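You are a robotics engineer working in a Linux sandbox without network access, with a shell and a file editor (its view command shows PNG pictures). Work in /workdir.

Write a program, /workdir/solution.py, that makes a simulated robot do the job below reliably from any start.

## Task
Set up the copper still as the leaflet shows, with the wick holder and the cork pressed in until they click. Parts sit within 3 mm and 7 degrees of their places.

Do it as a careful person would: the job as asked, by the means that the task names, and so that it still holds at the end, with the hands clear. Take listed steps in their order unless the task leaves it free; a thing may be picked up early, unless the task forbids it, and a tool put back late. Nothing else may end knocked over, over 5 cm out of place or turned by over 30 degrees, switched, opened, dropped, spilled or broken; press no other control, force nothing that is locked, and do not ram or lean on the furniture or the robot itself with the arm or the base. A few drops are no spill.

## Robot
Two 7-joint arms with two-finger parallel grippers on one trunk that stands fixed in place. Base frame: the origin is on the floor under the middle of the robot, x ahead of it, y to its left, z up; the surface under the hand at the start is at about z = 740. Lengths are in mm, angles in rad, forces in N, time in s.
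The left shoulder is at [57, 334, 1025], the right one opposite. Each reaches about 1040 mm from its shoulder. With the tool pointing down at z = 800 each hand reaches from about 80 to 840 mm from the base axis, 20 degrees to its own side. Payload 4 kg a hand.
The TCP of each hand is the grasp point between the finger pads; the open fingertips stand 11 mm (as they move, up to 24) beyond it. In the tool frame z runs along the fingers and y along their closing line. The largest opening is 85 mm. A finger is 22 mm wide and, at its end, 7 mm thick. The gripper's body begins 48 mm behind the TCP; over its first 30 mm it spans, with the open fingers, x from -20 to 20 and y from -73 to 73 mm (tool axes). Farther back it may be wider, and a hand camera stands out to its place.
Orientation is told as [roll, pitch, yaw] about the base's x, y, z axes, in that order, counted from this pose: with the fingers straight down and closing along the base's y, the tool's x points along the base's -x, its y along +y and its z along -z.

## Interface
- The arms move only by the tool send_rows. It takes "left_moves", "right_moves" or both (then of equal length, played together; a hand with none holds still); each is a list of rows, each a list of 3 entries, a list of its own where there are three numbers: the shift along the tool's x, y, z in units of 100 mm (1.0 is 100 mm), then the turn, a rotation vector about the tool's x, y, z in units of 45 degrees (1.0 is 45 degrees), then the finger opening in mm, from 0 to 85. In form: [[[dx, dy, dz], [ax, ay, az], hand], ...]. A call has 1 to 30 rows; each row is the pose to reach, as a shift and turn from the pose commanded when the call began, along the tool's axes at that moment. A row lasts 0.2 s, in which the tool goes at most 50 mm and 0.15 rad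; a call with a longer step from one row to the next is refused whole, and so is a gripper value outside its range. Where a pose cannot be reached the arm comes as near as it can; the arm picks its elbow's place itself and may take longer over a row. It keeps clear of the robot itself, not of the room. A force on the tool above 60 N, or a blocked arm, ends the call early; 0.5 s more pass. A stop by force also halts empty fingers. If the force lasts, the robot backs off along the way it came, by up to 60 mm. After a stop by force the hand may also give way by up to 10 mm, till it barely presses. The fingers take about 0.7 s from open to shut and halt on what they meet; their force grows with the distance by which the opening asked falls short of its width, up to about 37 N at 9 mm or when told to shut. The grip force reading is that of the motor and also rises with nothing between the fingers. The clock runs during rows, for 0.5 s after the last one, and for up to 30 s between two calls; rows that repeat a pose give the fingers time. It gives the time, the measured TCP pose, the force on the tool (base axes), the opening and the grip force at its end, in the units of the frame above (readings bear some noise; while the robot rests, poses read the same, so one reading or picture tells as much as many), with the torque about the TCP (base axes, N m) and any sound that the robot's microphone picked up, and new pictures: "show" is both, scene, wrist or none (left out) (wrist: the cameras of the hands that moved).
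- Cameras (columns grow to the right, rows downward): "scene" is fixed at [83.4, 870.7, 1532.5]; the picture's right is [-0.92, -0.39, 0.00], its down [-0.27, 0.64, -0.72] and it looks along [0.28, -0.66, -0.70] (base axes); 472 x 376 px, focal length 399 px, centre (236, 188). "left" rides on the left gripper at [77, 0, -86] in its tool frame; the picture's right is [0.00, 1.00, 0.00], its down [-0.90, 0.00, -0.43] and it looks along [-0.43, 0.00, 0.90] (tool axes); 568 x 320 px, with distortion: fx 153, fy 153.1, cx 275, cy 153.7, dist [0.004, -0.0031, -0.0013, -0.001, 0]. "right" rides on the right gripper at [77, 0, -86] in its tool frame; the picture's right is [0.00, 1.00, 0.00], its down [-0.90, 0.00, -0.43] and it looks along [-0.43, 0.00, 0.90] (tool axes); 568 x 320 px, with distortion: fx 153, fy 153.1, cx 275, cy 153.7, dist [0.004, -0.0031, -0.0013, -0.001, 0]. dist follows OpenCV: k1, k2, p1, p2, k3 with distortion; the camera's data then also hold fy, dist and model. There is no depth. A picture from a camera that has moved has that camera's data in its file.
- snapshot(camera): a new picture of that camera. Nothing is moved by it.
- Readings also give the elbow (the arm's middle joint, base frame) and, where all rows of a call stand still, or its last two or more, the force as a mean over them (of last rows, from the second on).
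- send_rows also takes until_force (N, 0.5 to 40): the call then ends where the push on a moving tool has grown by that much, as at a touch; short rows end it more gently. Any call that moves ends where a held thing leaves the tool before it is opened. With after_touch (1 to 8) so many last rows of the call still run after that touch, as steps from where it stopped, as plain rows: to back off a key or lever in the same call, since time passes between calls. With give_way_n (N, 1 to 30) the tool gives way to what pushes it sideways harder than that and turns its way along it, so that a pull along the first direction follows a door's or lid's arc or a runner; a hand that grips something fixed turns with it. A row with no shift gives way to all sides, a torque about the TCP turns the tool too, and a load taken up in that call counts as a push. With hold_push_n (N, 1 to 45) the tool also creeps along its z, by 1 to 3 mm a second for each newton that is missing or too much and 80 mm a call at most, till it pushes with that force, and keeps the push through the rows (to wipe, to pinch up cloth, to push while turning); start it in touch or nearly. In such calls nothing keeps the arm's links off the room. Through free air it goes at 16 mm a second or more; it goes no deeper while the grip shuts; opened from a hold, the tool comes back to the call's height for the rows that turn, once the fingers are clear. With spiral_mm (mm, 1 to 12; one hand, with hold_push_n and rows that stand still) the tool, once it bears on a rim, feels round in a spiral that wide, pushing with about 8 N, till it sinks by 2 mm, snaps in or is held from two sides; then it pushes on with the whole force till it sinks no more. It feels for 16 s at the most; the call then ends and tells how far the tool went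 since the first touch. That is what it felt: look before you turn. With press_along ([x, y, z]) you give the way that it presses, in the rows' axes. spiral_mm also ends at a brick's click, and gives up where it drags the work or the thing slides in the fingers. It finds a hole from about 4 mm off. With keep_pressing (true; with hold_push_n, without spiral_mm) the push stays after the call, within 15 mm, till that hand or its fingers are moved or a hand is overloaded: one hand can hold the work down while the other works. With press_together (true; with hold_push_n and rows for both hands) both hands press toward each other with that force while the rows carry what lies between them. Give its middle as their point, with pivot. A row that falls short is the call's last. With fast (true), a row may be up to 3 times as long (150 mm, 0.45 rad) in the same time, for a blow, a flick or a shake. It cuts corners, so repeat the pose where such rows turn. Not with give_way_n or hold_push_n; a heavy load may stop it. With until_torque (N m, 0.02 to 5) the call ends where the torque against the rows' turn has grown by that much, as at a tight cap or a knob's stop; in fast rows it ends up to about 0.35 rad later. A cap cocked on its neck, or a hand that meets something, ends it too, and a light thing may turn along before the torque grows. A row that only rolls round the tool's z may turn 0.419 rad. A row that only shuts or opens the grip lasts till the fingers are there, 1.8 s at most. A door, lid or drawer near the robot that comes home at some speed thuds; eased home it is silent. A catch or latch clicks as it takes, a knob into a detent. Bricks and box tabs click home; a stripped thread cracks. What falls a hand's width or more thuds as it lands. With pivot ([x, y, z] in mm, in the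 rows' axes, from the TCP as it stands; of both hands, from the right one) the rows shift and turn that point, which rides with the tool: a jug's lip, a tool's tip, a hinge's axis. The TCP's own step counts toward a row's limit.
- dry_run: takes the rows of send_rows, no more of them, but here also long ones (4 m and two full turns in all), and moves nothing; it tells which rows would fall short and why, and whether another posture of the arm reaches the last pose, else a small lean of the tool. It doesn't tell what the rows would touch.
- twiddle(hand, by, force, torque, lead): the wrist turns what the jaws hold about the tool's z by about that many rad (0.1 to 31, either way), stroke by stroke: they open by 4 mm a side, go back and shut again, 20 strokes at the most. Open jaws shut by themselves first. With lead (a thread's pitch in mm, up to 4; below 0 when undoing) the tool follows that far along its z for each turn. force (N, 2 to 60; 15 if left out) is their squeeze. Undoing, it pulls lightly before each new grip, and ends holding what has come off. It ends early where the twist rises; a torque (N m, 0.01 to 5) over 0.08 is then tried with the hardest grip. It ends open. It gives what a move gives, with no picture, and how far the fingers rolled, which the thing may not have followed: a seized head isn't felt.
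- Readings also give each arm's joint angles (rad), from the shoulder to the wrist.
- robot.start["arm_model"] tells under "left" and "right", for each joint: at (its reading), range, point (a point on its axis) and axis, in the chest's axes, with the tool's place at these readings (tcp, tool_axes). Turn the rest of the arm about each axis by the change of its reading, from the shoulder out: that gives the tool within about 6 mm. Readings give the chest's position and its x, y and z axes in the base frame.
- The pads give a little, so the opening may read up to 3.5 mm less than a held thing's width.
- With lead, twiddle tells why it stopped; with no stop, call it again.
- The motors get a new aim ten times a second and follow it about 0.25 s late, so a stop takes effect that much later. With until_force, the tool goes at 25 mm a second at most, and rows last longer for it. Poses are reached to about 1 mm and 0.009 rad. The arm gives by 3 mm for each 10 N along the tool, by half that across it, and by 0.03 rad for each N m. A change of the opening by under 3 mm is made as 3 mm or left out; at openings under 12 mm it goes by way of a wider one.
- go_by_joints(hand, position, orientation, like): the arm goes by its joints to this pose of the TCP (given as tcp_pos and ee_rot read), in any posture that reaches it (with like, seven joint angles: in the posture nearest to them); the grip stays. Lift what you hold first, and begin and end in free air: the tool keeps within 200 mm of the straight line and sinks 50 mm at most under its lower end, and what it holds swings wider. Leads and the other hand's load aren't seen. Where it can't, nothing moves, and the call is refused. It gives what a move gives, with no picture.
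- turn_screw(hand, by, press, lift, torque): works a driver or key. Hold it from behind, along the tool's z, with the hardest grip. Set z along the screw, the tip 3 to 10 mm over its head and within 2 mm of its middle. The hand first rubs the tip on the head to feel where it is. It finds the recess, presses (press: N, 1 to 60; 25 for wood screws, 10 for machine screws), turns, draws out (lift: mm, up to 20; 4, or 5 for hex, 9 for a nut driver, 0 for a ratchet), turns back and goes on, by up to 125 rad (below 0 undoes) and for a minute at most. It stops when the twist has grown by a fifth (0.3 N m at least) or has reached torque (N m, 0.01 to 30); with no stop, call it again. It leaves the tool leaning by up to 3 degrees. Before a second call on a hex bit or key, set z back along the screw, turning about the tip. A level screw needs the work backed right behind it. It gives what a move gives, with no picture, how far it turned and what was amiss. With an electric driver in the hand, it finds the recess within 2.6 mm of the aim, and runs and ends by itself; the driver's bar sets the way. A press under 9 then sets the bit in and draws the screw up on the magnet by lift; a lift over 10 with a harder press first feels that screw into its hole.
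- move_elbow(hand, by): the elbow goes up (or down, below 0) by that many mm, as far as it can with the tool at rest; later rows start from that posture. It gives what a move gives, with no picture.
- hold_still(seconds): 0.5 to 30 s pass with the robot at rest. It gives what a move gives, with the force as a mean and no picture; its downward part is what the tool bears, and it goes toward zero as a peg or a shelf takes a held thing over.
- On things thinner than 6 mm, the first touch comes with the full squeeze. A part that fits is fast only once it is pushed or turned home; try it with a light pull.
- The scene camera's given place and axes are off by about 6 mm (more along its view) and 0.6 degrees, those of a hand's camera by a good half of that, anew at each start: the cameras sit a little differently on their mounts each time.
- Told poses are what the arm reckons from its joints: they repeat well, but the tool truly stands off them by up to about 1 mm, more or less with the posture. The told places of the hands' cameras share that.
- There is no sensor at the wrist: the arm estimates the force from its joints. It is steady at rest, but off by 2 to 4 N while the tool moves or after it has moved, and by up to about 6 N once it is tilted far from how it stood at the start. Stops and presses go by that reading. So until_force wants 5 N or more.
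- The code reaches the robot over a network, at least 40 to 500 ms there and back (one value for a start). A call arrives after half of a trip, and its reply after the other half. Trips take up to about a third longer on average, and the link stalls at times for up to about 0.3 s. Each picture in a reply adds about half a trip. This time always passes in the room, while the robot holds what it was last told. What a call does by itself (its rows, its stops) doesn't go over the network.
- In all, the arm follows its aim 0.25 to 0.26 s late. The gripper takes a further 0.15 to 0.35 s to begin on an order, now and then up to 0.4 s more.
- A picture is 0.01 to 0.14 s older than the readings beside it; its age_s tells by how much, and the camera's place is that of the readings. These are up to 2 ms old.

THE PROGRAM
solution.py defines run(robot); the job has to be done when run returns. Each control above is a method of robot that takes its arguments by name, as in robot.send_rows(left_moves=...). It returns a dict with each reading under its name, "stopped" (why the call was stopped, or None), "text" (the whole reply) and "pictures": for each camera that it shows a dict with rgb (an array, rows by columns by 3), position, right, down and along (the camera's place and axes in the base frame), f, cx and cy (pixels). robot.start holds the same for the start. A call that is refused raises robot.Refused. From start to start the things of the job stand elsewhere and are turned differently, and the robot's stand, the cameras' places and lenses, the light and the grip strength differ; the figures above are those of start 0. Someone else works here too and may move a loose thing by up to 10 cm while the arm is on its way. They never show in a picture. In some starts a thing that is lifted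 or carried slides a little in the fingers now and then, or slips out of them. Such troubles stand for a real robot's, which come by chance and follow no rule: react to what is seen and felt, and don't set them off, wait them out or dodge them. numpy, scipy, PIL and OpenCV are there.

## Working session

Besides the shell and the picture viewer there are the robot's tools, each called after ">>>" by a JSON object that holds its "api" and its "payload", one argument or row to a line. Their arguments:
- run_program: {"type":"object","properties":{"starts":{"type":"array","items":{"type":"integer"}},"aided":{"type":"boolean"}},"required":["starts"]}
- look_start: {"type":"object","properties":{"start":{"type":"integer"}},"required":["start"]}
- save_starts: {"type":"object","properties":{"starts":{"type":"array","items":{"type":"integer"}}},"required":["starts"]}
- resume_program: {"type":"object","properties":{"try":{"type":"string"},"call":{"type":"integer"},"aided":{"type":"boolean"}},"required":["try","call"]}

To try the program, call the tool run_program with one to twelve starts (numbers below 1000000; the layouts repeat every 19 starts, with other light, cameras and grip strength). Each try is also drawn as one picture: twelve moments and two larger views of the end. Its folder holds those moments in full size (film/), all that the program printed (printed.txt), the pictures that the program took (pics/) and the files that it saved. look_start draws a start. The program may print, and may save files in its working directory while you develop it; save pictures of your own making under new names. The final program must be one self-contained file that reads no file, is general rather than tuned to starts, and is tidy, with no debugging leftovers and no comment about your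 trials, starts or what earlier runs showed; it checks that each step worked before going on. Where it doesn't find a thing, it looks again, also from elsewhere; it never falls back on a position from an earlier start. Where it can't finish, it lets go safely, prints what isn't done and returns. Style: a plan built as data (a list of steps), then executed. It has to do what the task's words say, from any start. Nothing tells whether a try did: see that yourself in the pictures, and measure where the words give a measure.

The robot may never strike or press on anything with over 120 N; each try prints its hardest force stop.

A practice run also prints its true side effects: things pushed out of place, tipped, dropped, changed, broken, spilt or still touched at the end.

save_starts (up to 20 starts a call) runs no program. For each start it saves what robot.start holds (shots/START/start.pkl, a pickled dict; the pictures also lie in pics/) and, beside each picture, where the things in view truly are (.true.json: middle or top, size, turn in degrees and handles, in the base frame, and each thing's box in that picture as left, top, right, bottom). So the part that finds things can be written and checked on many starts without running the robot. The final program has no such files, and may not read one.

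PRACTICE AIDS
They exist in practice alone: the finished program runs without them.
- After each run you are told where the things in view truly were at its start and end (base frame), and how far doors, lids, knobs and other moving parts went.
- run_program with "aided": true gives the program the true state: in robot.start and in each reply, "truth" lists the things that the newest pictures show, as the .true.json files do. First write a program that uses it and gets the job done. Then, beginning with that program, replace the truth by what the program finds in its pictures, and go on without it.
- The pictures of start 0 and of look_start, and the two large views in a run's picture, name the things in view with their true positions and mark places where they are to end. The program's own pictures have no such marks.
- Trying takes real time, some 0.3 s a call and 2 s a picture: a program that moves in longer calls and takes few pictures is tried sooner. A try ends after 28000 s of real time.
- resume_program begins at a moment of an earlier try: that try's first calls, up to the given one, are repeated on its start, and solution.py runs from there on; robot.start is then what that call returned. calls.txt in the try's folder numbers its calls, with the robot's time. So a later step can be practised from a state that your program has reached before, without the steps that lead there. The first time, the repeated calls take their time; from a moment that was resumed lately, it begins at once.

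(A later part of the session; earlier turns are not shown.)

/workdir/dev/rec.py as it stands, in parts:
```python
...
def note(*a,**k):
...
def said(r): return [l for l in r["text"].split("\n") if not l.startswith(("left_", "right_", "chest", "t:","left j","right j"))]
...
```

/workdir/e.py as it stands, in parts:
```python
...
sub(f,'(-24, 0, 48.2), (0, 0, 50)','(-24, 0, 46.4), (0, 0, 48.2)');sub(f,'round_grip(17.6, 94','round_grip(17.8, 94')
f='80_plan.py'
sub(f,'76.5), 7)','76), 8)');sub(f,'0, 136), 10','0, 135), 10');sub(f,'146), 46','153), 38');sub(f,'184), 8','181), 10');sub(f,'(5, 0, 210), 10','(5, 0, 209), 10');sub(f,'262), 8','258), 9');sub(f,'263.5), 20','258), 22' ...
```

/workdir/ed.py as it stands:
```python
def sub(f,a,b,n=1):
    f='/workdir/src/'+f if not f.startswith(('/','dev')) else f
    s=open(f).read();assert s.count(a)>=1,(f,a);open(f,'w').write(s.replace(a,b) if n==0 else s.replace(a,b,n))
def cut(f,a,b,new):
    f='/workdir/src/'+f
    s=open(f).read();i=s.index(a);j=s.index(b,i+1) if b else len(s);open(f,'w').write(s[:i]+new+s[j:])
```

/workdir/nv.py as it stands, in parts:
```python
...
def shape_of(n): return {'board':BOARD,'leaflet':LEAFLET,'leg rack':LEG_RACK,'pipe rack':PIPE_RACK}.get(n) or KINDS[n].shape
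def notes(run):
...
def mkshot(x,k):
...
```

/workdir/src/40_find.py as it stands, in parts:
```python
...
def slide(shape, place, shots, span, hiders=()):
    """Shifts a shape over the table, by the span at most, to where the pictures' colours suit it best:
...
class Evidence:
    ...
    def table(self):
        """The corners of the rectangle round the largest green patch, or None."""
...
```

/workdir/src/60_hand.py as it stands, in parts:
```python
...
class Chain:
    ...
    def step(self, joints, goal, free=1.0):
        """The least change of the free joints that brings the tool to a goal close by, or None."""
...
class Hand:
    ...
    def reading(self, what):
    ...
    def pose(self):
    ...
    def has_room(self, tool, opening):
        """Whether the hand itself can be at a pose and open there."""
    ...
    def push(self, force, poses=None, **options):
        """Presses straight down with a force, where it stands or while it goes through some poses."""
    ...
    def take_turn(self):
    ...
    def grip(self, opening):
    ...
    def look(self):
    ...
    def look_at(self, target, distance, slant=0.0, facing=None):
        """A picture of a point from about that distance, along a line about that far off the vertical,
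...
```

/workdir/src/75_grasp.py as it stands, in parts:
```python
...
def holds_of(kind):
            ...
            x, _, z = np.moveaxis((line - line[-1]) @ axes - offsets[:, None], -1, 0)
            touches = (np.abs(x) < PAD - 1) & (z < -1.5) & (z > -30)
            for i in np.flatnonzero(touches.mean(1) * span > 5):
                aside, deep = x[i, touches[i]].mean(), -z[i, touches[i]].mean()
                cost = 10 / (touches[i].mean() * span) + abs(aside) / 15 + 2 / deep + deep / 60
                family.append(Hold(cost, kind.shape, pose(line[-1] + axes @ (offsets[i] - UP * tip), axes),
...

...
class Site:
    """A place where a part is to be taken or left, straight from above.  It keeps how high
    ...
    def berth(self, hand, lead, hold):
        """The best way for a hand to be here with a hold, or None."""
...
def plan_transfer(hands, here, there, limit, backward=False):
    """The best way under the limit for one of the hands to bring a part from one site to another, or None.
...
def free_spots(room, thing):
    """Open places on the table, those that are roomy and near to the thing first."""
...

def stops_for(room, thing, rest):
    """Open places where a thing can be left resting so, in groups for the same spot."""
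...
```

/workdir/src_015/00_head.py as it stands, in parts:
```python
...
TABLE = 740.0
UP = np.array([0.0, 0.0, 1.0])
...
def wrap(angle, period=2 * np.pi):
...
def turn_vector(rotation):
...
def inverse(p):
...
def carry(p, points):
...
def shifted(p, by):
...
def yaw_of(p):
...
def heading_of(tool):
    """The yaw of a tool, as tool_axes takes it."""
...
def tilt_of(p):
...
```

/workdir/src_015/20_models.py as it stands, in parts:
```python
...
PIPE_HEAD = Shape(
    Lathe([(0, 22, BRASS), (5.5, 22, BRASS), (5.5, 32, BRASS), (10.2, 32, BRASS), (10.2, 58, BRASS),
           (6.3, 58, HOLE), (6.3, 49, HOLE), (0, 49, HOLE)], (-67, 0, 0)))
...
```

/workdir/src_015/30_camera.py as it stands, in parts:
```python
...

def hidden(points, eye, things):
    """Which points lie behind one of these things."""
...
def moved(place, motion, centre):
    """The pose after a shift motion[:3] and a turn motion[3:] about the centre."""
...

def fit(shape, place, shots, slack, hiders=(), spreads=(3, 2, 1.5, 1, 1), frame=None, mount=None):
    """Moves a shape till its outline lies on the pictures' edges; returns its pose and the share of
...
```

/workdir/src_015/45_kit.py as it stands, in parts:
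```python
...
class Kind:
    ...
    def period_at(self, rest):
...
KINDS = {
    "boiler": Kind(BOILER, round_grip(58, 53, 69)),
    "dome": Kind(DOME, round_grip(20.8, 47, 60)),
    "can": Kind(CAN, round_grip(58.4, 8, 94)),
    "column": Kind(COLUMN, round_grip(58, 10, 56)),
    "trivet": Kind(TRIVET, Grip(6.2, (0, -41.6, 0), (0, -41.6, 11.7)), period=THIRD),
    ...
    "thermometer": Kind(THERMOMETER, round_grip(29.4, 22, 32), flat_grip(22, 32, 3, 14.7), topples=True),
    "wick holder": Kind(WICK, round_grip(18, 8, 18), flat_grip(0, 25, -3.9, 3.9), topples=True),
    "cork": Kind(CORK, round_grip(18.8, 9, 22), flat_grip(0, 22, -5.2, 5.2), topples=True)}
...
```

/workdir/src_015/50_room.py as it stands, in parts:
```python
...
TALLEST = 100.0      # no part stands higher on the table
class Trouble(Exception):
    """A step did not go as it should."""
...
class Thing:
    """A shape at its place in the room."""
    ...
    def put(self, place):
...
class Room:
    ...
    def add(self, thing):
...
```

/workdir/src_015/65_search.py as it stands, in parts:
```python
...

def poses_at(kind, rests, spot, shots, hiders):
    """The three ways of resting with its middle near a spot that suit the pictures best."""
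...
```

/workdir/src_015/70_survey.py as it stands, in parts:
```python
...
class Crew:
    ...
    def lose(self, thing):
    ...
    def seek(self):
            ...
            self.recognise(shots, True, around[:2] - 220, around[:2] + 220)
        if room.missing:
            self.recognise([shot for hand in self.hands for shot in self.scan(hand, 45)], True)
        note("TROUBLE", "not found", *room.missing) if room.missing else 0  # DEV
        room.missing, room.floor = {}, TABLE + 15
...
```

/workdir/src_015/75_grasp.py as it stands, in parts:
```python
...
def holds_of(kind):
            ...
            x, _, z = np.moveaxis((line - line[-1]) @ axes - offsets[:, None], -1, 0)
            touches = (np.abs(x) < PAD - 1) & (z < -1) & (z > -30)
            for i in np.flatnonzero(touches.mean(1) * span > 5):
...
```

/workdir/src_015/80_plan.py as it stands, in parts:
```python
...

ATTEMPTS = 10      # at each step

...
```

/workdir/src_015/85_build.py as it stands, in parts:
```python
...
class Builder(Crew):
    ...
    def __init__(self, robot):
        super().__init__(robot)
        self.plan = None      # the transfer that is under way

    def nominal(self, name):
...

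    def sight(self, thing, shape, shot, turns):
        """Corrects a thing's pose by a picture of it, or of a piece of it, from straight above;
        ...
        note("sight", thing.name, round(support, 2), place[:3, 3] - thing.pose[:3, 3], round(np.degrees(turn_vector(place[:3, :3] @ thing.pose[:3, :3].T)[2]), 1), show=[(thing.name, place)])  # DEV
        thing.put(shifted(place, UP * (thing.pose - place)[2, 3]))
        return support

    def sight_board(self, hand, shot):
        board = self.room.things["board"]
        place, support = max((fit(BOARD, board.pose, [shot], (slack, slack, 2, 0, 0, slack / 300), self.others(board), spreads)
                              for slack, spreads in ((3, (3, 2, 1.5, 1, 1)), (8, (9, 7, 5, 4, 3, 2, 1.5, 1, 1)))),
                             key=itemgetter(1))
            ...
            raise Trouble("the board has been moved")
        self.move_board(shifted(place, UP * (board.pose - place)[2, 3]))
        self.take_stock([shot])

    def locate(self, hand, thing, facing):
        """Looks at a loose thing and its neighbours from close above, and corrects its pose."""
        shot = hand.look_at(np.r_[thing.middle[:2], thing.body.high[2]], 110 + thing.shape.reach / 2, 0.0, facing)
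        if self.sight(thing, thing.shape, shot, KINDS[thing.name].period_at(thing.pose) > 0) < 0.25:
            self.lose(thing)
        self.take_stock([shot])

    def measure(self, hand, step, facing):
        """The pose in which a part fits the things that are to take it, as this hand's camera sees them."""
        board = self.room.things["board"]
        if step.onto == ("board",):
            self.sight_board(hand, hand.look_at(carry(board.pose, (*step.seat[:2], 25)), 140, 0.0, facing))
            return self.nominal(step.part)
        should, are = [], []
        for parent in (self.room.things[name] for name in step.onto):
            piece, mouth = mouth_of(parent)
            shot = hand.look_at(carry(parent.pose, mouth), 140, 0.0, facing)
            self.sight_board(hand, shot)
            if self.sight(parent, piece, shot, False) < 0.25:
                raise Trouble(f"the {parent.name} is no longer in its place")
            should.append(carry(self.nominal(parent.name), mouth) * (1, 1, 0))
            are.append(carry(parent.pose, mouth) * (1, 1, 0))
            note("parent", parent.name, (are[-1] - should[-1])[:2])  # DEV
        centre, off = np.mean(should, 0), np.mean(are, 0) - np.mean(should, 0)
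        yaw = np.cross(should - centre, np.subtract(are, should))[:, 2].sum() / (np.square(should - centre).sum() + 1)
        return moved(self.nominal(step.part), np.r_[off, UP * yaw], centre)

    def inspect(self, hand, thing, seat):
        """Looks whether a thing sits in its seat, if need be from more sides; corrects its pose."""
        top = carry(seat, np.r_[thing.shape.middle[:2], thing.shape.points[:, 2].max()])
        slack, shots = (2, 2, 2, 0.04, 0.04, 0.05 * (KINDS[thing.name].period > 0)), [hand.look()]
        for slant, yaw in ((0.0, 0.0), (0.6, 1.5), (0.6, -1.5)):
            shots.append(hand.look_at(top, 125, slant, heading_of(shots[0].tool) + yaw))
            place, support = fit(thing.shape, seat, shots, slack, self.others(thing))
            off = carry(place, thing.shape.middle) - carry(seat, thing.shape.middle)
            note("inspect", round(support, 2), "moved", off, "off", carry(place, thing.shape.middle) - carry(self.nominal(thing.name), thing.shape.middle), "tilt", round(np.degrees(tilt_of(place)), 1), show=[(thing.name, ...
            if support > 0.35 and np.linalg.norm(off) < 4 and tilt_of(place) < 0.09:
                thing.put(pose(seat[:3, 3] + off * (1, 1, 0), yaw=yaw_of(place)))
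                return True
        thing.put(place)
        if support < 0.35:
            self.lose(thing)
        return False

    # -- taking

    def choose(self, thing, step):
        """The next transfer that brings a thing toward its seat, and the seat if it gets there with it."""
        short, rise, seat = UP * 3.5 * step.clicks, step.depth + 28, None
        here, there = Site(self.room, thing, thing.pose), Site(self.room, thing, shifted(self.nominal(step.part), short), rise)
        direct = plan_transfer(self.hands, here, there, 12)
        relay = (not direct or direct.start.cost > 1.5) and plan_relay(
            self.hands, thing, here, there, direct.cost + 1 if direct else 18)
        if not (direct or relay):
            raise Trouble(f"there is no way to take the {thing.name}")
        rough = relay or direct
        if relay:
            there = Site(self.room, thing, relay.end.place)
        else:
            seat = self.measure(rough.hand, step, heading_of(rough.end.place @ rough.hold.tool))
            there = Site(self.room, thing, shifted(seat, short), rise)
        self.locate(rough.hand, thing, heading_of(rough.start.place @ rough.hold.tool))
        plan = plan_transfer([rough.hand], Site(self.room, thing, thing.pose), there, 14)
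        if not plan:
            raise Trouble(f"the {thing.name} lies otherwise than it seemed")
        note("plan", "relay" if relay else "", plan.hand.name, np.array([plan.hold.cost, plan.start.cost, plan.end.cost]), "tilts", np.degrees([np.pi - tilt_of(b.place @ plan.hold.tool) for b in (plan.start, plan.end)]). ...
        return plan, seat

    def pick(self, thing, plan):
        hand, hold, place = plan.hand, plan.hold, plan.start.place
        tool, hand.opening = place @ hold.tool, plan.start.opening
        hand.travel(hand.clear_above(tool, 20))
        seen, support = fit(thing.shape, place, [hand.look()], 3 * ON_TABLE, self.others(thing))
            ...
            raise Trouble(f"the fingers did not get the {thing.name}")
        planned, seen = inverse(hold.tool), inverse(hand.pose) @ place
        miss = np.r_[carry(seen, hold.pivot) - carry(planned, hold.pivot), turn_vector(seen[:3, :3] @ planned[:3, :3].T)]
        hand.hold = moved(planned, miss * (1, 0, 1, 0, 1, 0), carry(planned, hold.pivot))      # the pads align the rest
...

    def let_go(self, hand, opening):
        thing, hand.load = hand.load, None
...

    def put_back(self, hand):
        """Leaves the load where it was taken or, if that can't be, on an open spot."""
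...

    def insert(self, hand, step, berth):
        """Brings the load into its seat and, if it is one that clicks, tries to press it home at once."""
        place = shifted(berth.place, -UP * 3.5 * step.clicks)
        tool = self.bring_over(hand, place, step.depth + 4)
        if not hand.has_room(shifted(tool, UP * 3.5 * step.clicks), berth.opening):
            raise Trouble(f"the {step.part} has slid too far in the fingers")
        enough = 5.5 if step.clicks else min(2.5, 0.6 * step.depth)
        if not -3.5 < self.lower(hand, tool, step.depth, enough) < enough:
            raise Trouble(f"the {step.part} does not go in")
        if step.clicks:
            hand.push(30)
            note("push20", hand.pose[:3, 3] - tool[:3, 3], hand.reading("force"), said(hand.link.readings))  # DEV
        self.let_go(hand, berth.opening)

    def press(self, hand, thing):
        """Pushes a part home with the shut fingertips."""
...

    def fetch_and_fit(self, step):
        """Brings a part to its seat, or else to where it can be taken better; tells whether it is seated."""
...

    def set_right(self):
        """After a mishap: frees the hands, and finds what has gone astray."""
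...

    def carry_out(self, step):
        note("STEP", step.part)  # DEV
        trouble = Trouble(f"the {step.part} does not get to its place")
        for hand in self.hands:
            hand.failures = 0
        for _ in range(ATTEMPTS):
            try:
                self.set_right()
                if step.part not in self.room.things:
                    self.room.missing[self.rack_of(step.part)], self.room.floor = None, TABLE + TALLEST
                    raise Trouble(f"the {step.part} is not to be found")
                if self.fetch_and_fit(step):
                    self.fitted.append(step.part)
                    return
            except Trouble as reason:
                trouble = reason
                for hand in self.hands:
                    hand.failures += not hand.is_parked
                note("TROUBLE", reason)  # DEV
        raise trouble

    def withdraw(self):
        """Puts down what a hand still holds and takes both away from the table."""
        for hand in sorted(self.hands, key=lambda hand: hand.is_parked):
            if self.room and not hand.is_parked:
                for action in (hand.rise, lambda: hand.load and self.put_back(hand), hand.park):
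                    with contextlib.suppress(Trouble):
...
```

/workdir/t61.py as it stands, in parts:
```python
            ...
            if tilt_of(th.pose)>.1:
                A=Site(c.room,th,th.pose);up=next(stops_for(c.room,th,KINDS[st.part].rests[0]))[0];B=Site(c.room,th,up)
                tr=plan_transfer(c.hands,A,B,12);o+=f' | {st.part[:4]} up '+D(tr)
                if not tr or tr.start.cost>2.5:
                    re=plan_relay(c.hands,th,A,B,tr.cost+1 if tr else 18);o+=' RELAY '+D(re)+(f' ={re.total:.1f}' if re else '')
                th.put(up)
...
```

```bash
cd /workdir; python3 - <<'EOF'
from ed import *
sub('75_grasp.py','abs(aside) / 15 +','(aside / 8) ** 2 +')
cut('75_grasp.py','def stops_for(',None,'''def stops_at(room, thing, spot, rest):
    """The sites on a spot of the table where a thing rests so, turned this way and that."""
    for yaw in np.arange(0, max(KINDS[thing.name].period_at(rest), 0.1), np.pi / 3):
        place = pose(yaw=yaw) @ rest
        yield Site(room, thing, shifted(place, (*(spot - carry(place, thing.shape.middle)[:2]), TABLE)))


def plan_relay(hands, thing, here, there, limit):
    """The best way to set a thing down in the open so that it can be brought on from there, or None.
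    With no site to bring it to, it is to be stood up on the spot."""
    best, room, rests = None, hands[0].room, here.kind.rests
    like_now = sorted(rests, key=lambda rest: abs(tilt_of(rest) - min(tilt_of(thing.pose), np.pi / 2)))
    for rest, spot in itertools.product(like_now, free_spots(room, thing)):
        goal = there or next(stops_at(room, thing, spot, rests[0]))
        for stop in stops_at(room, thing, spot, rest):
            relay = plan_transfer(hands, here, stop, limit - 1.5)
            onward = relay and plan_transfer(hands, stop, goal, limit - relay.cost, backward=True)
            if onward:
                best, limit = relay, 0.9 * (relay.cost + onward.cost)
                best.total = relay.cost + onward.cost  # DEV
        if best:
            return best
    return None
''')
EOF
sed -i 's/up=next(stops_for(c.room,th,KINDS\[st.part\].rests\[0\]))\[0\];B=Site(c.room,th,up)/B=next(stops_at(c.room,th,free_spots(c.room,th)[0],KINDS[st.part].rests[0]));up=B.places[0]/; s/plan_relay(c.hands,th,A,B,/plan_relay(c.hands,th,A,None,/' t61.py
export OMP_NUM_THREADS=1 OPENBLAS_NUM_THREADS=1; (timeout 560 python3 t61.py 0 1 2 3 4 5 6 7 8 > o1.txt 2>&1 &  timeout 560 python3 t61.py 9 10 11 12 13 14 15 16 17 18 > o2.txt 2>&1; wait); cat o1.txt o2.txt | cut -c1-135
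```

```text
0 | wick up NONE RELAY r w25 2.2+1.0+0.3 0/8 piv[ 0.  -4.5] =8.5 | wick r w18 2.2+0.0+0.3 0/0 piv[ 0.  -4.5] 9s | cork r w19 1.6+0.0+0.
1 | wick up NONE RELAY r w25 2.2+0.7+0.0 11/11 piv[ 0.  -4.5] =8.5 | wick l w18 2.2+0.4+0.3 0/0 piv[ 0.  -4.5] 9s | cork r w19 1.6+0.0+
2 | wick up NONE RELAY l w25 1.8+0.4+0.0 0/0 piv[ 0.  -5.3] =7.1 | wick l w18 2.2+0.0+0.3 0/0 piv[ 0.  -4.5] 7s | cork l w19 1.6+0.6+0.
3 | wick up NONE RELAY r w25 2.2+0.4+0.6 15/19 piv[ 0.  -4.5] =10.9 | wick l w18 2.9+0.2+1.0 14/14 piv[ 6.8 -4.5] 9s | cork l w19 2.0+0
4 | wick up NONE RELAY l w18 1.6+0.0+0.1 4/4 piv[ 0.5 -4.1] =6.4 | wick l w18 2.2+0.0+0.3 0/0 piv[ 0.  -4.5] 8s | cork l w19 2.0+0.0+0.
5 | wick up NONE RELAY r w18 1.6+0.1+0.1 4/4 piv[-0.5 -4.1] =6.6 | wick l w18 2.2+0.0+0.3 0/0 piv[ 0.  -4.5] 7s | cork r w19 1.6+0.0+0.
6 | wick up NONE RELAY r w18 1.8+0.4+0.1 9/6 piv[-0.5 -2.6] =7.5 | wick r w18 2.2+0.0+0.3 0/0 piv[ 0.  -4.5] 7s | cork r w19 2.0+0.1+0.
7 | wick up NONE RELAY r w25 2.2+0.3+0.3 11/11 piv[ 0.  -4.5] =8.2 | wick r w18 3.3+0.3+0.6 29/29 piv[ 7.2 -3.8] 9s | cork l w19 1.6+0.
8 | wick up r w18 2.5+7.0+0.8 47/43 piv[-3.9 -3.8] RELAY l w25 2.2+0.4+0.4 19/8 piv[-1.5 -4.5] =7.8 | wick l w18 2.2+0.3+0.3 0/0 piv[ 0
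9 | wick up l w18 2.5+4.8+0.8 47/43 piv[-3.9 -3.8] RELAY l w18 1.6+0.1+0.2 4/4 piv[-0.5 -4.1] =7.4 | wick r w18 2.2+0.3+0.3 0/0 piv[ 0.
10 | wick up NONE RELAY NONE | wick l w18 2.2+0.1+0.4 0/0 piv[ 0.  -4.5] 21s | cork r w19 2.0+0.3+0.3 14/14 piv[-4.  -5.3] 1s
11 | wick up NONE RELAY l w25 2.2+1.0+0.5 15/7 piv[ 0.  -4.5] =13.0 | wick l w18 2.2+0.6+0.3 0/0 piv[ 0.  -4.5] 8s | cork up r w19 2.3+
12 | wick up l w18 2.6+1.6+4.3 33/57 piv[ 2.2 -3. ] | wick r w18 2.9+0.4+1.1 14/14 piv[ 6.8 -4.5] 3s | cork l w19 1.6+0.5+0.3 0/0 piv[ 
13 | wick up NONE RELAY r w18 2.4+0.8+0.6 20/19 piv[-5.7 -2.9] =10.0 | wick r w18 3.3+0.2+0.6 29/29 piv[ 7.2 -3.8] 5s | cork l w19 2.0+
14 | wick up NONE RELAY r w18 1.6+0.2+0.1 4/4 piv[ 0.5 -4.1] =6.3 | wick r w18 2.2+0.0+0.3 0/0 piv[ 0.  -4.5] 8s | cork r w19 1.6+0.2+0
15 | wick up l w18 2.5+1.7+0.6 61/29 piv[-5.9 -4.5] | wick r w18 2.2+0.5+0.3 0/0 piv[ 0.  -4.5] 4s | cork r w19 2.0+0.1+0.3 14/14 piv[-
16 | wick up l w18 2.6+1.4+1.6 33/57 piv[ 2.2 -3. ] | wick l w18 2.2+0.3+0.3 0/0 piv[ 0.  -4.5] 3s | cork l w19 2.0+0.0+0.3 14/14 piv[-
17 | wick up r w18 2.5+1.8+0.6 61/29 piv[-5.9 -4.5] | wick r w18 2.2+0.0+0.3 0/0 piv[ 0.  -4.5] 5s | cork l w19 1.6+0.0+0.5 0/0 piv[ 0.
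18 | wick up NONE RELAY r w25 2.0+0.5+0.3 0/0 piv[ 4.5 -6.6] =11.2 | wick r w18 2.2+0.0+0.3 0/0 piv[ 0.  -4.5] 8s | cork l w19 1.8+0.2+
```

```bash
cd /workdir; cat > t62.py <<'EOF'
from t20 import *
exec(open('t61.py').read().split('\n')[1])
k=int(sys.argv[1]);f,c=setup(k);R=c.room
for st in PLAN[:2]: R.things[st.part].put(R.things['board'].pose@pose(st.seat))
th=R.things['wick holder'];print(th.pose[:3,3],th.pose[:3,2],R.table.min(0),R.table.max(0))
for n,t in R.things.items():
    d=cKDTree(t.body.points).query(th.body.points)[0].min()
    if d<70 and t is not th: print(n,round(d),t.middle)
A=Site(R,th,th.pose);rests=KINDS['wick holder'].rests;print([np.degrees(tilt_of(r)) for r in rests])
for spot in free_spots(R,th):
    goal=next(stops_at(R,th,spot,rests[0]));print(spot)
    for stop in stops_at(R,th,spot,rests[1]):
        print('   ',D(plan_transfer(c.hands,A,stop,16)),'|',D(plan_transfer(c.hands,stop,goal,16,True)))
EOF
python3 t62.py 10 | head -32
```

```text
[529.33  -7.14 748.7 ] [ 0.7  -0.71  0.  ] [ 402. -670.] [1092.  518.]
board 30 [649.51 -80.65 756.  ]
leg rack 9 [499.87 -79.78 753.05]
first leg 67 [499.36  60.72 786.  ]
second leg 31 [499.53  13.72 786.  ]
third leg 28 [499.7  -33.28 786.  ]
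[np.float64(0.0), np.float64(90.0), np.float64(126.0), np.float64(180.0)]
[497. 175.]
    NONE | NONE
    NONE | NONE
    NONE | NONE
    NONE | r w18 2.7+1.6+4.7 47/43 piv[-5.4 -3.8]
    NONE | l w18 2.7+7.4+4.5 47/43 piv[-5.4 -3.8]
    NONE | r w18 2.7+4.1+4.7 47/43 piv[-5.4 -3.8]
[ 547. -325.]
    NONE | NONE
    NONE | r w18 2.5+1.9+1.5 47/43 piv[-3.9 -3.8]
    NONE | r w18 2.5+2.1+1.5 47/43 piv[-3.9 -3.8]
    NONE | NONE
    NONE | NONE
    NONE | NONE
[547. 100.]
    NONE | l w18 2.6+1.9+4.0 33/57 piv[ 2.2 -3. ]
    NONE | l w18 2.5+1.6+0.8 47/43 piv[-3.9 -3.8]
    NONE | r w18 2.6+1.6+1.1 33/57 piv[ 2.2 -3. ]
    NONE | NONE
    NONE | NONE
    NONE | r w18 2.5+1.6+1.8 47/43 piv[-3.9 -3.8]
[572. 350.]
    NONE | l w18 2.6+1.8+1.7 33/57 piv[ 2.2 -3. ]
    NONE | l w18 2.6+1.3+1.7 33/57 piv[ 2.2 -3. ]
    NONE | NONE
```

```bash
cd /workdir; python3 - <<'EOF'
from ed import *
sub('75_grasp.py','(z < -1.5) & (z > -30)','(z < -1) & (z > -30)')
EOF
cat > t63.py <<'EOF'
# how marginal is the first pick of the wick: perturb its pose
from t20 import *
exec(open('t61.py').read().split('\n')[1])
rng=np.random.default_rng(0)
for k in map(int,sys.argv[1:]):
  f,c=setup(k);R=c.room
  for st in PLAN[:2]: R.things[st.part].put(R.things['board'].pose@pose(st.seat))
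  th=R.things['wick holder'];P=th.pose;spot=free_spots(R,th)[0];o=[]
  stops=list(stops_at(R,th,spot,KINDS['wick holder'].rests[1]))[::2]
  for i in range(6):
    th.put(moved(P,np.r_[rng.normal(0,1,2),0,0,0,rng.normal(0,.04)]*(i>0),th.middle));A=Site(R,th,th.pose)
    T=[t for t in(plan_transfer(c.hands,A,s,16) for s in stops) if t];t=min(T,key=lambda t:t.hold.cost+t.start.cost) if T else None
    o.append(f'w{t.hold.width:.0f}:{t.hold.cost:.1f}+{t.start.cost:.1f}' if t else 'NONE')
  print(k,*o,flush=True)
EOF
export OMP_NUM_THREADS=1 OPENBLAS_NUM_THREADS=1; (timeout 560 python3 t63.py 0 1 2 3 4 5 6 7 8 > o1.txt 2>&1 &  timeout 560 python3 t63.py 9 10 11 12 13 14 15 16 17 18 > o2.txt 2>&1; wait); cat o1.txt o2.txt | cut -c1-135
```

```text
0 w25:2.1+1.0 w25:1.8+1.0 w25:2.1+1.1 w25:2.1+1.0 w25:2.6+1.0 w25:2.1+1.0
1 w25:2.1+0.7 w25:2.1+0.9 w25:1.8+0.5 w25:2.1+0.7 w25:1.8+0.5 w25:2.1+0.9
2 w18:1.6+0.0 w18:1.6+0.0 w18:1.6+0.0 w18:1.6+0.0 w18:1.6+0.0 w18:1.6+0.0
3 w25:2.2+0.3 w25:2.4+0.1 w25:2.1+0.2 w25:2.4+0.1 w18:1.6+0.7 w25:2.1+0.4
4 w18:1.6+0.0 w18:1.6+0.0 w18:1.6+0.0 w18:1.6+0.0 w18:1.6+0.0 w18:1.6+0.0
5 w18:1.6+0.1 w18:1.6+0.1 w18:1.6+0.1 w18:1.6+0.1 w18:1.6+0.1 w18:1.6+0.1
6 w25:1.8+0.2 w25:1.8+0.2 w25:1.8+0.2 w25:1.8+0.2 w25:1.8+0.2 w25:1.8+0.2
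7 w25:2.2+0.3 w25:2.2+0.3 w25:2.2+0.3 w25:2.2+0.4 w25:2.2+0.3 w25:2.2+0.3
8 w25:2.1+0.4 w25:2.1+0.4 w25:2.1+0.4 w25:2.1+0.4 w25:2.1+0.4 w25:2.1+0.4
9 w18:1.6+0.1 w18:1.6+0.1 w18:1.6+0.1 w18:1.6+0.1 w18:1.6+0.1 w18:1.6+0.1
10 w18:3.2+1.5 w18:2.7+1.5 w18:3.2+1.5 w18:3.2+1.5 w18:2.9+5.4 w18:2.9+1.5
11 w18:1.9+0.3 w18:1.9+0.4 w18:1.9+0.3 w18:1.9+0.5 w18:1.9+0.4 w18:1.9+0.3
12 w18:1.8+0.9 w25:2.4+0.5 w18:1.8+1.0 w18:1.8+0.9 w18:1.8+0.9 w18:1.8+0.9
13 w25:2.4+0.6 w25:2.4+0.6 w25:2.4+0.6 w25:2.4+0.6 w25:2.4+0.6 w18:2.0+0.8
14 w18:1.6+0.2 w18:1.6+0.2 w18:1.6+0.2 w18:1.6+0.2 w18:1.6+0.2 w18:1.6+0.2
15 w18:1.6+0.3 w18:1.6+0.3 w18:1.6+0.4 w18:1.6+0.4 w18:1.6+0.4 w18:1.6+0.3
16 w18:1.8+0.2 w18:1.8+0.2 w18:1.8+0.2 w18:1.8+0.2 w18:1.8+0.2 w18:1.8+0.2
17 w18:1.6+0.1 w18:1.6+0.0 w18:1.6+0.1 w18:1.6+0.1 w18:1.6+0.1 w18:1.6+0.1
18 w25:2.1+0.3 w25:2.1+0.3 w25:1.9+0.3 w25:1.9+0.3 w25:2.1+0.3 w25:2.3+0.3
```

```bash
cd /workdir; python3 - <<'EOF'
from ed import *
sub('75_grasp.py','def plan_relay(','''def plan_standing_up(hands, thing, here, limit):
    """The best way to stand a thing up, where it lies or in the open, or None."""
    best, room = None, hands[0].room
    for spot in [thing.middle[:2], *free_spots(room, thing)[:3]]:
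        stop = next(stops_at(room, thing, spot, here.kind.rests[0]))
        best = plan_transfer(hands, here, stop, 0.9 * best.cost if best else limit) or best
    return best


def plan_relay(''')
f='85_build.py'
sub(f,'''        self.plan = None      # the transfer that is under way
''','''        self.plan = None      # the newest transfer
        self.relayed = set()      # the parts that have been set down on their way
''')
sub(f,'''        thing.put(shifted(place, UP * (thing.pose - place)[2, 3]))
        return support
''','''        ray = carry(place, shape.middle) - shot.eye      # a picture tells the way to a thing better than how far it is
        thing.put(shifted(place, ray / ray[2] * (thing.pose - place)[2, 3]))
        return support
''')
sub(f,'''        self.move_board(shifted(place, UP * (board.pose - place)[2, 3]))
        self.take_stock([shot])
''','''        self.move_board(shifted(place, UP * (board.pose - place)[2, 3]))
''')
cut(f,'    def locate(','    def measure(','''    def locate(self, hand, thing, facing):
        """Looks at a loose thing and its neighbours from close above, and corrects its pose."""
        kind = KINDS[thing.name]
        shot = hand.look_at(np.r_[thing.middle[:2], thing.body.high[2]], 110 + thing.shape.reach / 2, 0.0, facing)
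        near, far = (home_in(kind, thing.pose, [shot], self.others(thing), span) for span in (1, None))
        if far[0] > max(near[0] + 0.04, SURE):
            note("rolled", round(near[0], 2), round(far[0], 2), far[1][:3, 3] - thing.pose[:3, 3])  # DEV
            thing.put(far[1])
        if self.sight(thing, thing.shape, shot, kind.period_at(thing.pose) > 0) < 0.25:
            self.lose(thing)
        self.take_stock([shot])

''')
cut(f,'    def measure(','    # -- taking','''    def measure(self, hand, step, facing):
        """The pose in which a part fits the things that are to take it, as this hand's camera sees them."""
        if step.onto == ("board",):
            shot = hand.look_at(carry(self.room.things["board"].pose, (*step.seat[:2], 25)), 140, 0.0, facing)
            self.sight_board(hand, shot)
            self.take_stock([shot])
            return self.nominal(step.part)
        should, are = [], []
        for parent in (self.room.things[name] for name in step.onto):
            piece, mouth = mouth_of(parent)
            shot = hand.look_at(carry(parent.pose, mouth), 140, 0.0, facing)
            self.sight_board(hand, shot)
            self.take_stock([shot])
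            if self.sight(parent, piece, shot, False) < 0.25:
                raise Trouble(f"the {parent.name} is no longer in its place")
            should.append(carry(self.nominal(parent.name), mouth) * (1, 1, 0))
            are.append(carry(parent.pose, mouth) * (1, 1, 0))
            note("parent", parent.name, (are[-1] - should[-1])[:2])  # DEV
        centre, off = np.mean(should, 0), np.mean(are, 0) - np.mean(should, 0)
        yaw = np.cross(should - centre, np.subtract(are, should))[:, 2].sum() / (np.square(should - centre).sum() + 1)
        return moved(self.nominal(step.part), np.r_[off, UP * yaw], centre)

    def inspect(self, hand, thing):
        """Makes sure that a thing sits where it was fitted, if need be from more sides; corrects its pose."""
        hand.take_turn()
        shots, turns = [hand.look()], KINDS[thing.name].period > 0
        for slant, yaw in ((0.0, 0.0), (0.6, 1.5), (0.6, -1.5)):
            top = np.r_[thing.middle[:2], thing.body.high[2]]
            shots.append(hand.look_at(top, 125, slant, heading_of(shots[0].tool) + yaw))
            if not slant:
                self.sight_board(hand, shots[-1])
            for slack, spreads in ((2, NARROW), (4, WIDE)):
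                place, support = fit(thing.shape, thing.pose, shots, (slack, slack, 2, 0.04, 0.04, slack / 40 * turns),
                                     self.others(thing), spreads)
                off = carry(place, thing.shape.middle) - thing.middle
                note("inspect", round(support, 2), "moved", off, "off", place[:3, 3] - self.nominal(thing.name)[:3, 3], "tilt", round(np.degrees(tilt_of(place)), 1), show=[(thing.name, place)], shots=len(shots))  # DEV
                if support > 0.35 and np.hypot(*off[:2]) < 3.5 and abs(off[2]) < 5 and tilt_of(place) < 0.09:
                    thing.put(pose(thing.pose[:3, 3] + off * (1, 1, 0), yaw=yaw_of(place)))
                    return
        self.fitted.remove(thing.name)
        thing.put(place)
        if support < 0.35:
            self.lose(thing)
        raise Trouble(f"the {thing.name} does not sit in its place")

''')
sub(f,'((3, (3, 2, 1.5, 1, 1)), (8, (9, 7, 5, 4, 3, 2, 1.5, 1, 1)))','((3, NARROW), (8, (9, *WIDE)))')
sub('30_camera.py','spreads=(3, 2, 1.5, 1, 1), frame','spreads=NARROW, frame')
sub('30_camera.py','''def hidden(points''','''NARROW = (3, 2, 1.5, 1, 1)      # how far from the outline edges are sought, round by round (pixels)
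WIDE = (7, 5, 4, *NARROW)


def hidden(points''')
cut(f,'    def choose(','    def pick(','''    def choose(self, thing, step):
        """The next transfer that brings a thing toward its seat, and whether it gets there with it.
        What is to be pressed home is stood up first, so that the fingers can take it from above."""
        rise, here = step.depth + 28, Site(self.room, thing, thing.pose)
        if step.clicks and tilt_of(thing.pose) > 0.1:
            there, direct = None, plan_standing_up(self.hands, thing, here, 12)
        else:
            there = Site(self.room, thing, self.nominal(step.part), rise)
            direct = plan_transfer(self.hands, here, there, 12)
        awkward = not direct or direct.start.cost > 2 and thing.name not in self.relayed
        rough = awkward and plan_relay(self.hands, thing, here, there, direct.cost + 1 if direct else 18) or direct
        if not rough:
            raise Trouble(f"there is no way to take the {thing.name}")
        hand, final = rough.hand, bool(there) and rough is direct
        if final:
            there = Site(self.room, thing, self.measure(hand, step, heading_of(rough.end.place @ rough.hold.tool)), rise)
        else:
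            there = Site(self.room, thing, rough.end.place)
        self.locate(hand, thing, heading_of(rough.start.place @ rough.hold.tool))
        plan = plan_transfer([hand], Site(self.room, thing, thing.pose), there, 16)
        if not plan:
            raise Trouble(f"the {thing.name} lies otherwise than it seemed")
        note("plan", "" if final else "relay", plan.hand.name, np.array([plan.hold.cost, plan.start.cost, plan.end.cost]), "tilts", np.degrees([np.pi - tilt_of(b.place @ plan.hold.tool) for b in (plan.start, plan.end)]).round(), "w", plan.hold.width, plan.start.opening, plan.end.opening)  # DEV
        return plan, final

''')
sub(f,'''        planned, seen = inverse(hold.tool), inverse(hand.pose) @ place
''','''        planned, seen = inverse(hold.tool), inverse(hand.pose) @ shifted(place, (seen - place)[:3, 3] / 2)
''')
cut(f,'    def insert(','    def press(','''    def insert(self, hand, step, berth):
        """Brings the load into its seat and, if it is one that clicks, tries to press it home at once."""
        thing, tool = hand.load, self.bring_over(hand, berth.place, step.depth + 4)
        if not hand.has_room(shifted(tool, UP * 2 * step.clicks), berth.opening):
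            raise Trouble(f"the {step.part} has slid too far in the fingers")
        enough = 5.0 if step.clicks else min(2.5, 0.6 * step.depth)
        if not -3.5 < self.lower(hand, tool, step.depth, enough) < enough:
            raise Trouble(f"the {step.part} does not go in")
        if step.clicks:
            hand.push(22)
            note("push20", hand.pose[:3, 3] - tool[:3, 3], hand.reading("force"), said(hand.link.readings))  # DEV
        self.fitted.append(thing.name)
        self.let_go(hand, berth.place, berth.opening)

''')
cut(f,'    def let_go(','    def put_back(','''    def let_go(self, hand, place, opening):
        thing, hand.load = hand.load, None
        thing.put(place)
        self.room.add(thing)
        hand.grip(opening)
        hand.rise()

    def set_down(self, hand, place, opening):
        """Leaves the load at a place on the table or in a rack."""
        depth = 10 * (carry(place, hand.load.shape.points)[:, 2].min() > TABLE + 5)
        self.lower(hand, self.bring_over(hand, place, 15), depth, 2.5)
        self.let_go(hand, place, opening)

''')
cut(f,'    def fetch_and_fit(','    def set_right(','''    def fetch(self, step):
        """Brings a part into its seat, or else to where it can be taken better."""
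        thing = self.room.things[step.part]
        plan, final = self.choose(thing, step)
        self.pick(thing, plan)
        if final:
            self.insert(plan.hand, step, plan.end)
        else:
            self.relayed.add(thing.name)
            self.set_down(plan.hand, plan.end.place, plan.end.opening)

    def confirm(self, step, clicks):
        """Makes sure that a part sits in its seat, and presses it home if it should have clicked and has not."""
        hand, thing = self.plan.hand, self.room.things[step.part]
        self.inspect(hand, thing)
        if step.clicks and self.link.clicks == clicks:
            self.press(hand, thing)
            self.inspect(hand, thing)
            if self.link.clicks == clicks:
                self.fitted.remove(thing.name)
                raise Trouble(f"the {step.part} does not click")

''')
cut(f,'    def carry_out(','    def withdraw(','''    def carry_out(self, step):
        note("STEP", step.part)  # DEV
        trouble, clicks = Trouble(f"the {step.part} does not get to its place"), self.link.clicks
        for hand in self.hands:
            hand.failures = 0
        for _ in range(ATTEMPTS):
            try:
                self.set_right()
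                if step.part not in self.room.things:
                    self.room.missing[self.rack_of(step.part)], self.room.floor = None, TABLE + TALLEST
                    self.seek()
                if step.part not in self.room.things:
                    trouble = Trouble(f"the {step.part} is not to be found")
                    break
                if step.part not in self.fitted:
                    self.fetch(step)
                if step.part in self.fitted:
                    return self.confirm(step, clicks)
            except Trouble as reason:
                trouble = reason
                for hand in self.hands:
                    hand.failures += not hand.is_parked
                note("TROUBLE", reason)  # DEV
        raise trouble

''')
sub('70_survey.py','''        if room.missing:
            self.recognise([shot for hand in self.hands for shot in self.scan(hand, 45)], True)
''','''        for scatter in (30, 60):
            if room.missing:
                self.recognise([shot for hand in self.hands for shot in self.scan(hand, scatter)], True)
''')
sub('80_plan.py','ATTEMPTS = 10 ','ATTEMPTS = 12 ')
EOF
cat > t64.py <<'EOF'
# replay locate on logged pictures
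from nv import *
for run in sys.argv[1:]:
 for d in sorted(glob.glob(f'runs/{run}_*')+glob.glob(f'runs/{run}')):
  N,log=notes(d[5:]);step=None
  for n,k,pics in N:
    if k['what']=='STEP': step=k['line'].split(' ',2)[2]
    if k['what']=='sight' and k['show'][0][0]==step:
        s=mkshot(pics[-1],k);P=k['state']['things'][step];oth=[Thing(m,shape_of(m),p) for m,p in k['state']['things'].items() if m!=step]
        near,far=(home_in(KINDS[step],P,[s],oth,sp) for sp in(1,None))
        if far[0]>near[0]+.02 or near[0]<.4: print(d[9:],n,step,'near %.2f far %.2f'%(near[0],far[0]),(far[1]-P)[:2,3].round(1),round(np.degrees(wrap(yaw_of(far[1])-yaw_of(P)))),k['line'].split(step)[1])
EOF
python3 t64.py 015
```

```text
start1035 215 first leg near 0.00 far 0.00 [0. 0.] 0  0.71 [-0.6 -0.4  0.4] 0.0
start1035 238 second leg near 0.00 far 0.00 [-2.8 -2.8] 0  0.43 [-0.5  0.0 -0.1] 0.0
start1035 263 third leg near 0.00 far 0.00 [0. 0.] 0  0.7 [ 0.3 -0.5  0.3] 0.0
start1035 463 coil near 0.43 far 0.52 [ 5.6 -1. ] 5  0.54 [ 1.1 -1.0 -6.5] 1.2
start20 189 first leg near 0.00 far 0.00 [0. 0.] 0  0.57 [0.2 0.8 0.7] 0.0
start20 209 second leg near 0.00 far 0.00 [0. 0.] 0  0.6 [-0.0  0.8  0.7] 0.0
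start20 229 third leg near 0.00 far 0.00 [0. 0.] 0  0.47 [0.2 0.4 0.1] 0.0
start20 414 coil near 0.44 far 0.49 [1.3 0.3] 0  0.61 [ 0.7 -0.4 -2.9] 0.2
start20 524 pipe near 0.40 far 0.42 [1. 4.] 0  0.68 [ 0.7  0.4 -0.3] 0.1
start27 189 first leg near 0.00 far 0.00 [0. 0.] 0  0.42 [-1.1 -0.7 -0.1] 0.0
start27 209 second leg near 0.00 far 0.00 [0. 0.] 0  0.53 [-1.1 -0.4  0.2] 0.0
start27 229 third leg near 0.00 far 0.00 [-2.8  0. ] 0  0.4 [-1.0 -0.3  0.0] 0.0
start30 190 first leg near 0.00 far 0.00 [0. 0.] 0  0.51 [ 0.4 -0.4  0.6] 0.0
start30 210 second leg near 0.00 far 0.00 [0. 0.] 0  0.62 [ 0.9 -0.6  0.8] 0.0
start30 230 third leg near 0.00 far 0.00 [0. 0.] 0  0.63 [ 1.1 -0.9  0.5] 0.0
start34 230 wick holder near 0.36 far 0.37 [-3.8 -3. ] 4  0.32 [-1.3  0.5 -0.2] -1.0
```

```bash
cd /workdir; cat > t64.py <<'EOF'
# replay locate on logged pictures
from nv import *
for run in sys.argv[1:]:
 for d in sorted(glob.glob(f'runs/{run}_*')+glob.glob(f'runs/{run}')):
  N,log=notes(d[5:]);step=None
  for n,k,pics in N:
    if k['what']=='STEP': step=k['line'].split(' ',2)[2]
    if k['what']=='sight' and k['show'][0][0]==step:
        s=mkshot(pics[-1],k);P=k['state']['things'][step];oth=[Thing(m,shape_of(m),p) for m,p in k['state']['things'].items() if m!=step];sh=shape_of(step);t=KINDS[step].period_at(P)>0
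        q,far=home_in(KINDS[step],P,[s],oth);R=[]
        for st in (P,far):
            p,su=fit(sh,st,[s],(3,3,2,0,0,.1*t),oth);R.append((p,su,slide(sh,p,[s],0,oth)[0]))
        dd=carry(R[1][0],sh.middle)-carry(R[0][0],sh.middle)
        if np.hypot(*dd[:2])>1.2: print(d[9:],n,step,'plain %.2f %.2f far %.2f %.2f'%(*R[0][1:],*R[1][1:]),dd.round(1),round(np.degrees(wrap(yaw_of(R[1][0])-yaw_of(R[0][0])))))
EOF
python3 t64.py 015 014
```

```text
start1035 238 second leg plain 0.43 -0.33 far 0.51 -0.31 [-1.8 -1.7 -0.3] 0
start1035 303 tripod plain 0.52 0.54 far 0.67 0.56 [ 1.6  1.6 -1. ] -14
start1035 400 can plain 0.49 0.32 far 0.57 0.25 [-1.  -3.7 -2.3] 0
start1035 440 coil plain 0.66 0.35 far 0.69 0.45 [ 0.4  2.  -0.3] 1
start1035 463 coil plain 0.54 0.45 far 0.65 0.47 [ 0.5 -1.7  3.8] 4
start1035 490 coil plain 0.46 0.43 far 0.46 0.52 [3.4 0.7 0.4] 1
start19 141 wick holder plain 0.61 0.44 far 0.64 0.63 [ 2.7  1.4 -0.4] 2
start20 122 wick holder plain 0.53 0.59 far 0.64 0.64 [ 1.1  0.7 -0.2] -2
start20 276 tripod plain 0.42 0.48 far 0.63 0.54 [0.5 1.2 0. ] -12
start20 395 coil plain 0.71 0.41 far 0.70 0.47 [ 1.5 -1.   0.1] 2
start20 524 pipe plain 0.68 0.14 far 0.55 0.30 [0.3 3.1 1. ] 0
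start22 129 wick holder plain 0.57 0.40 far 0.59 0.56 [-2.9 -2.3 -0.1] -2
start22 149 wick holder plain 0.46 0.31 far 0.60 0.64 [-2.9  1.6 -0. ] -5
start27 229 third leg plain 0.40 -0.37 far 0.42 -0.37 [-1.3 -0.6 -0.3] 0
start30 273 tripod plain 0.55 0.55 far 0.47 0.54 [ 1.3 -3.2 -0.3] 30
start30 360 coil plain 0.66 0.41 far 0.66 0.50 [-2.1  0.7 -0.2] 3
start32 190 wick holder plain 0.60 0.59 far 0.63 0.54 [0.  1.7 0. ] -1
start32 265 wick holder plain 0.60 0.60 far 0.60 0.56 [0.  1.3 0.3] 0
start32 295 wick holder plain 0.59 0.58 far 0.62 0.50 [0.  1.3 0.3] 0
start34 172 wick holder plain 0.52 0.28 far 0.68 0.67 [-4.2  1.6 -0.6] -4
start34 230 wick holder plain 0.32 0.27 far 0.43 0.31 [-1.5 -3.9 -0.4] 4
start1035 79 sieve plain 0.59 0.45 far 0.66 0.55 [ 0.7 -1.5  0.8] 0
start1035 107 column plain 0.51 0.36 far 0.68 0.37 [ 0.8 -1.2  1.6] 0
start1035 186 trivet plain 0.42 0.31 far 0.57 0.45 [-1.  -2.9  5.1] -1
start14 145 wick holder plain 0.41 0.09 far 0.67 0.66 [ 0.1 -7.1 -0.4] -2
start14 268 trivet plain 0.33 0.23 far 0.45 0.40 [ 0.7 -2.   5.3] 0
start14 378 coil plain 0.69 0.36 far 0.70 0.38 [-0.3  2.4  0.1] 3
start14 492 pipe plain 0.65 0.37 far 0.54 0.52 [ 0.2  4.6 -1.9] 0
start18 132 wick holder plain 0.66 0.35 far 0.67 0.43 [-0.2  1.5 -0.3] 2
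start18 151 wick holder plain 0.52 0.32 far 0.55 0.47 [ 0.1 -1.8  0.4] 1
start18 181 funnel plain 0.56 0.36 far 0.92 0.45 [-0.4 -2.1  0.3] 0
start18 500 pipe plain 0.57 0.38 far 0.48 0.46 [2.1 3.3 0.1] 2
start5 251 trivet plain 0.44 0.23 far 0.50 0.46 [ 0.5 -2.4  6.6] 0
start5 348 sieve plain 0.53 0.30 far 0.64 0.43 [ 2.1 -1.   1.5] 0
start5 501 pipe plain 0.69 0.37 far 0.58 0.47 [ 1.4  3.8 -1.3] 1
```

```bash
cd /workdir; python3 - <<'EOF'
from ed import *
sub('65_search.py','def poses_at(','''def fit_widely(shape, place, shot, hiders, turns, span):
    """Fits a shape to a picture from above, starting from turns of its pose and from shifts by up to the span,
    as like edges lie side by side.  Returns the pose, at the height that it had, and the share of edges that fit."""
    middle = carry(place, shape.middle)

    def tried(start):
        found, support = fit(shape, start, [shot], (3, 3, 2, 0, 0, 0.1 * turns), hiders)
        ray = carry(found, shape.middle) - shot.eye      # a picture tells the way to a thing better than how far it is
        level = shifted(found, ray / ray[2] * (place - found)[2, 3])
        far = np.linalg.norm(carry(level, shape.middle) - middle)
        return support + 0.3 * slide(shape, found, [shot], 0, hiders)[0] - 0.03 * far / span, level, support

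    ring = [np.array([np.cos(a), np.sin(a), 0, 0, 0, 0]) for a in np.arange(6) * np.pi / 3]
    twists = [TURNING * yaw * min(0.2, 9 / shape.reach) for yaw in (-3, -2, -1, 1, 2, 3) if turns]
    best = tried(place)
    for motions in ([span * way for way in ring], twists, [span / 2 * way for way in ring], twists[2:4]):
        start = best[1]
        best = max([best, *(tried(moved(start, motion, carry(start, shape.points.mean(0)))) for motion in motions)], key=first)
    return best[1:]


def poses_at(''')
f='85_build.py'
cut(f,'    def sight(','    def sight_board(','''    def sight(self, thing, shape, shot, turns, span):
        """Corrects a thing's pose by a picture of it, or of a piece of it, from above; tells whether it shows there."""
        place, support = fit_widely(shape, thing.pose, shot, self.others(thing), turns, span)
        note("sight", thing.name, round(support, 2), place[:3, 3] - thing.pose[:3, 3], round(np.degrees(turn_vector(place[:3, :3] @ thing.pose[:3, :3].T)[2]), 1), show=[(thing.name, place)])  # DEV
        if support > 0.3:
            thing.put(place)
        return support > 0.3

''')
cut(f,'        kind = KINDS[thing.name]\n        shot = hand.look_at(np.r_[thing.middle[:2], thing.body.high','            self.lose(thing)\n        self.take_stock([shot])','''        shot = hand.look_at(np.r_[thing.middle[:2], thing.body.high[2]], 110 + thing.shape.reach / 2, 0.0, facing)
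        if not self.sight(thing, thing.shape, shot, KINDS[thing.name].period_at(thing.pose) > 0, 6):
''')
sub(f,'if self.sight(parent, piece, shot, False) < 0.25:','if not self.sight(parent, piece, shot, False, 3):')
EOF
cat > t64.py <<'EOF'
# replay locate on logged pictures
from nv import *
T=[]
for run in sys.argv[1:]:
 for d in sorted(glob.glob(f'runs/{run}_*')+glob.glob(f'runs/{run}')):
  N,log=notes(d[5:]);step=None;new=None
  for n,k,pics in N:
    if k['what']=='STEP': step=k['line'].split(' ',2)[2]
    if k['what']=='sight' and k['show'][0][0]!='board':
        m=k['show'][0][0];own=m==step
        s=mkshot(pics[-1],k);P=k['state']['things'][m];oth=[Thing(x,shape_of(x),p) for x,p in k['state']['things'].items() if x!=m];sh=shape_of(m) if own or m!='pipe' else PIPE_HEAD;t=own and KINDS[m].period_at(P)>0
        p,su=fit(sh,P,[s],(3,3,2,0,0,.1*t),oth);ray=carry(p,sh.middle)-s.eye;p=shifted(p,ray/ray[2]*(P-p)[2,3]);t0=time.time();p2,s2=fit_widely(sh,P,s,oth,t,6 if own else 3);T.append(time.time()-t0)
        dd=carry(p2,sh.middle)-carry(p,sh.middle);dy=np.degrees(wrap(yaw_of(p2)-yaw_of(p)));new=None
        if np.hypot(*dd[:2])>1 or abs(dy)>3: print('\n',d[9:],n,m,'' if own else 'PARENT','%.2f>%.2f'%(su,s2),dd[:2].round(1),round(dy),end='');new=(sh,p,p2,oth,t)
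    if k['what']=='hover' and new:
        s=mkshot(pics[-1],k);print('  hover support %.2f>%.2f'%tuple(fit(new[0],x,[s],np.full(6,1e-3),new[3],(1,))[1] for x in new[1:3]),end='');new=None
print(np.percentile(T,[50,90,100]))
EOF
export OMP_NUM_THREADS=1 OPENBLAS_NUM_THREADS=1; time python3 t64.py 015
```

```text
 start1035 238 second leg  0.43>0.63 [-1.4 -1.1] 0  hover support 0.57>0.50
 start1035 303 tripod  0.52>0.67 [1.2 1.4] -11  hover support 0.59>0.62
 start1035 400 can  0.49>0.68 [-1.3 -1.6] 0  hover support 0.74>0.58
 start1035 438 can PARENT 0.50>0.59 [2.  0.5] 0
 start1035 440 coil  0.66>0.70 [0.3 2.1] 1  hover support 0.57>0.56
 start1035 461 can PARENT 0.51>0.55 [-1.3 -2.3] 0
 start1035 463 coil  0.54>0.69 [ 0.7 -1.7] 0  hover support 0.52>0.51
 start1035 488 can PARENT 0.50>0.55 [-1.7 -2.2] 0
 start1035 490 coil  0.46>0.62 [-0.4  2.2] 0  hover support 0.36>0.53
 start19 141 wick holder  0.61>0.65 [2.5 1.3] 3  hover support 0.54>0.62
 start20 122 wick holder  0.53>0.65 [1.1 0.6] 0  hover support 0.54>0.56
 start20 276 tripod  0.42>0.64 [0.5 1.1] -12  hover support 0.38>0.65
 start20 458 coil PARENT 0.52>0.75 [-0.2  1.4] 0
 start22 129 wick holder  0.57>0.60 [-0.8 -0.7] 6  hover support 0.50>0.55
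 start22 149 wick holder  0.46>0.59 [-2.9  1.6] -6  hover support 0.40>0.64
 start27 141 wick holder  0.50>0.52 [ 0.1 -0.5] 3  hover support 0.44>0.45
 start27 229 third leg  0.40>0.41 [-5.5  0.6] 0  hover support 0.63>0.22
 start30 403 coil PARENT 0.65>0.68 [1.3 1.4] 0
 start32 190 wick holder  0.60>0.63 [-0.1  1.1] 0  hover support 0.60>0.60
 start32 220 wick holder  0.64>0.64 [-0.1 -2.1] 0  hover support 0.55>0.55
 start34 172 wick holder  0.52>0.67 [-4.1  1.5] -2  hover support 0.43>0.60
 start34 230 wick holder  0.32>0.43 [-1.9 -5.9] 34  hover support 0.49>0.49[0.41 0.58 0.89]
real	1m7.656s
user	1m6.257s
sys	0m0.811s
```

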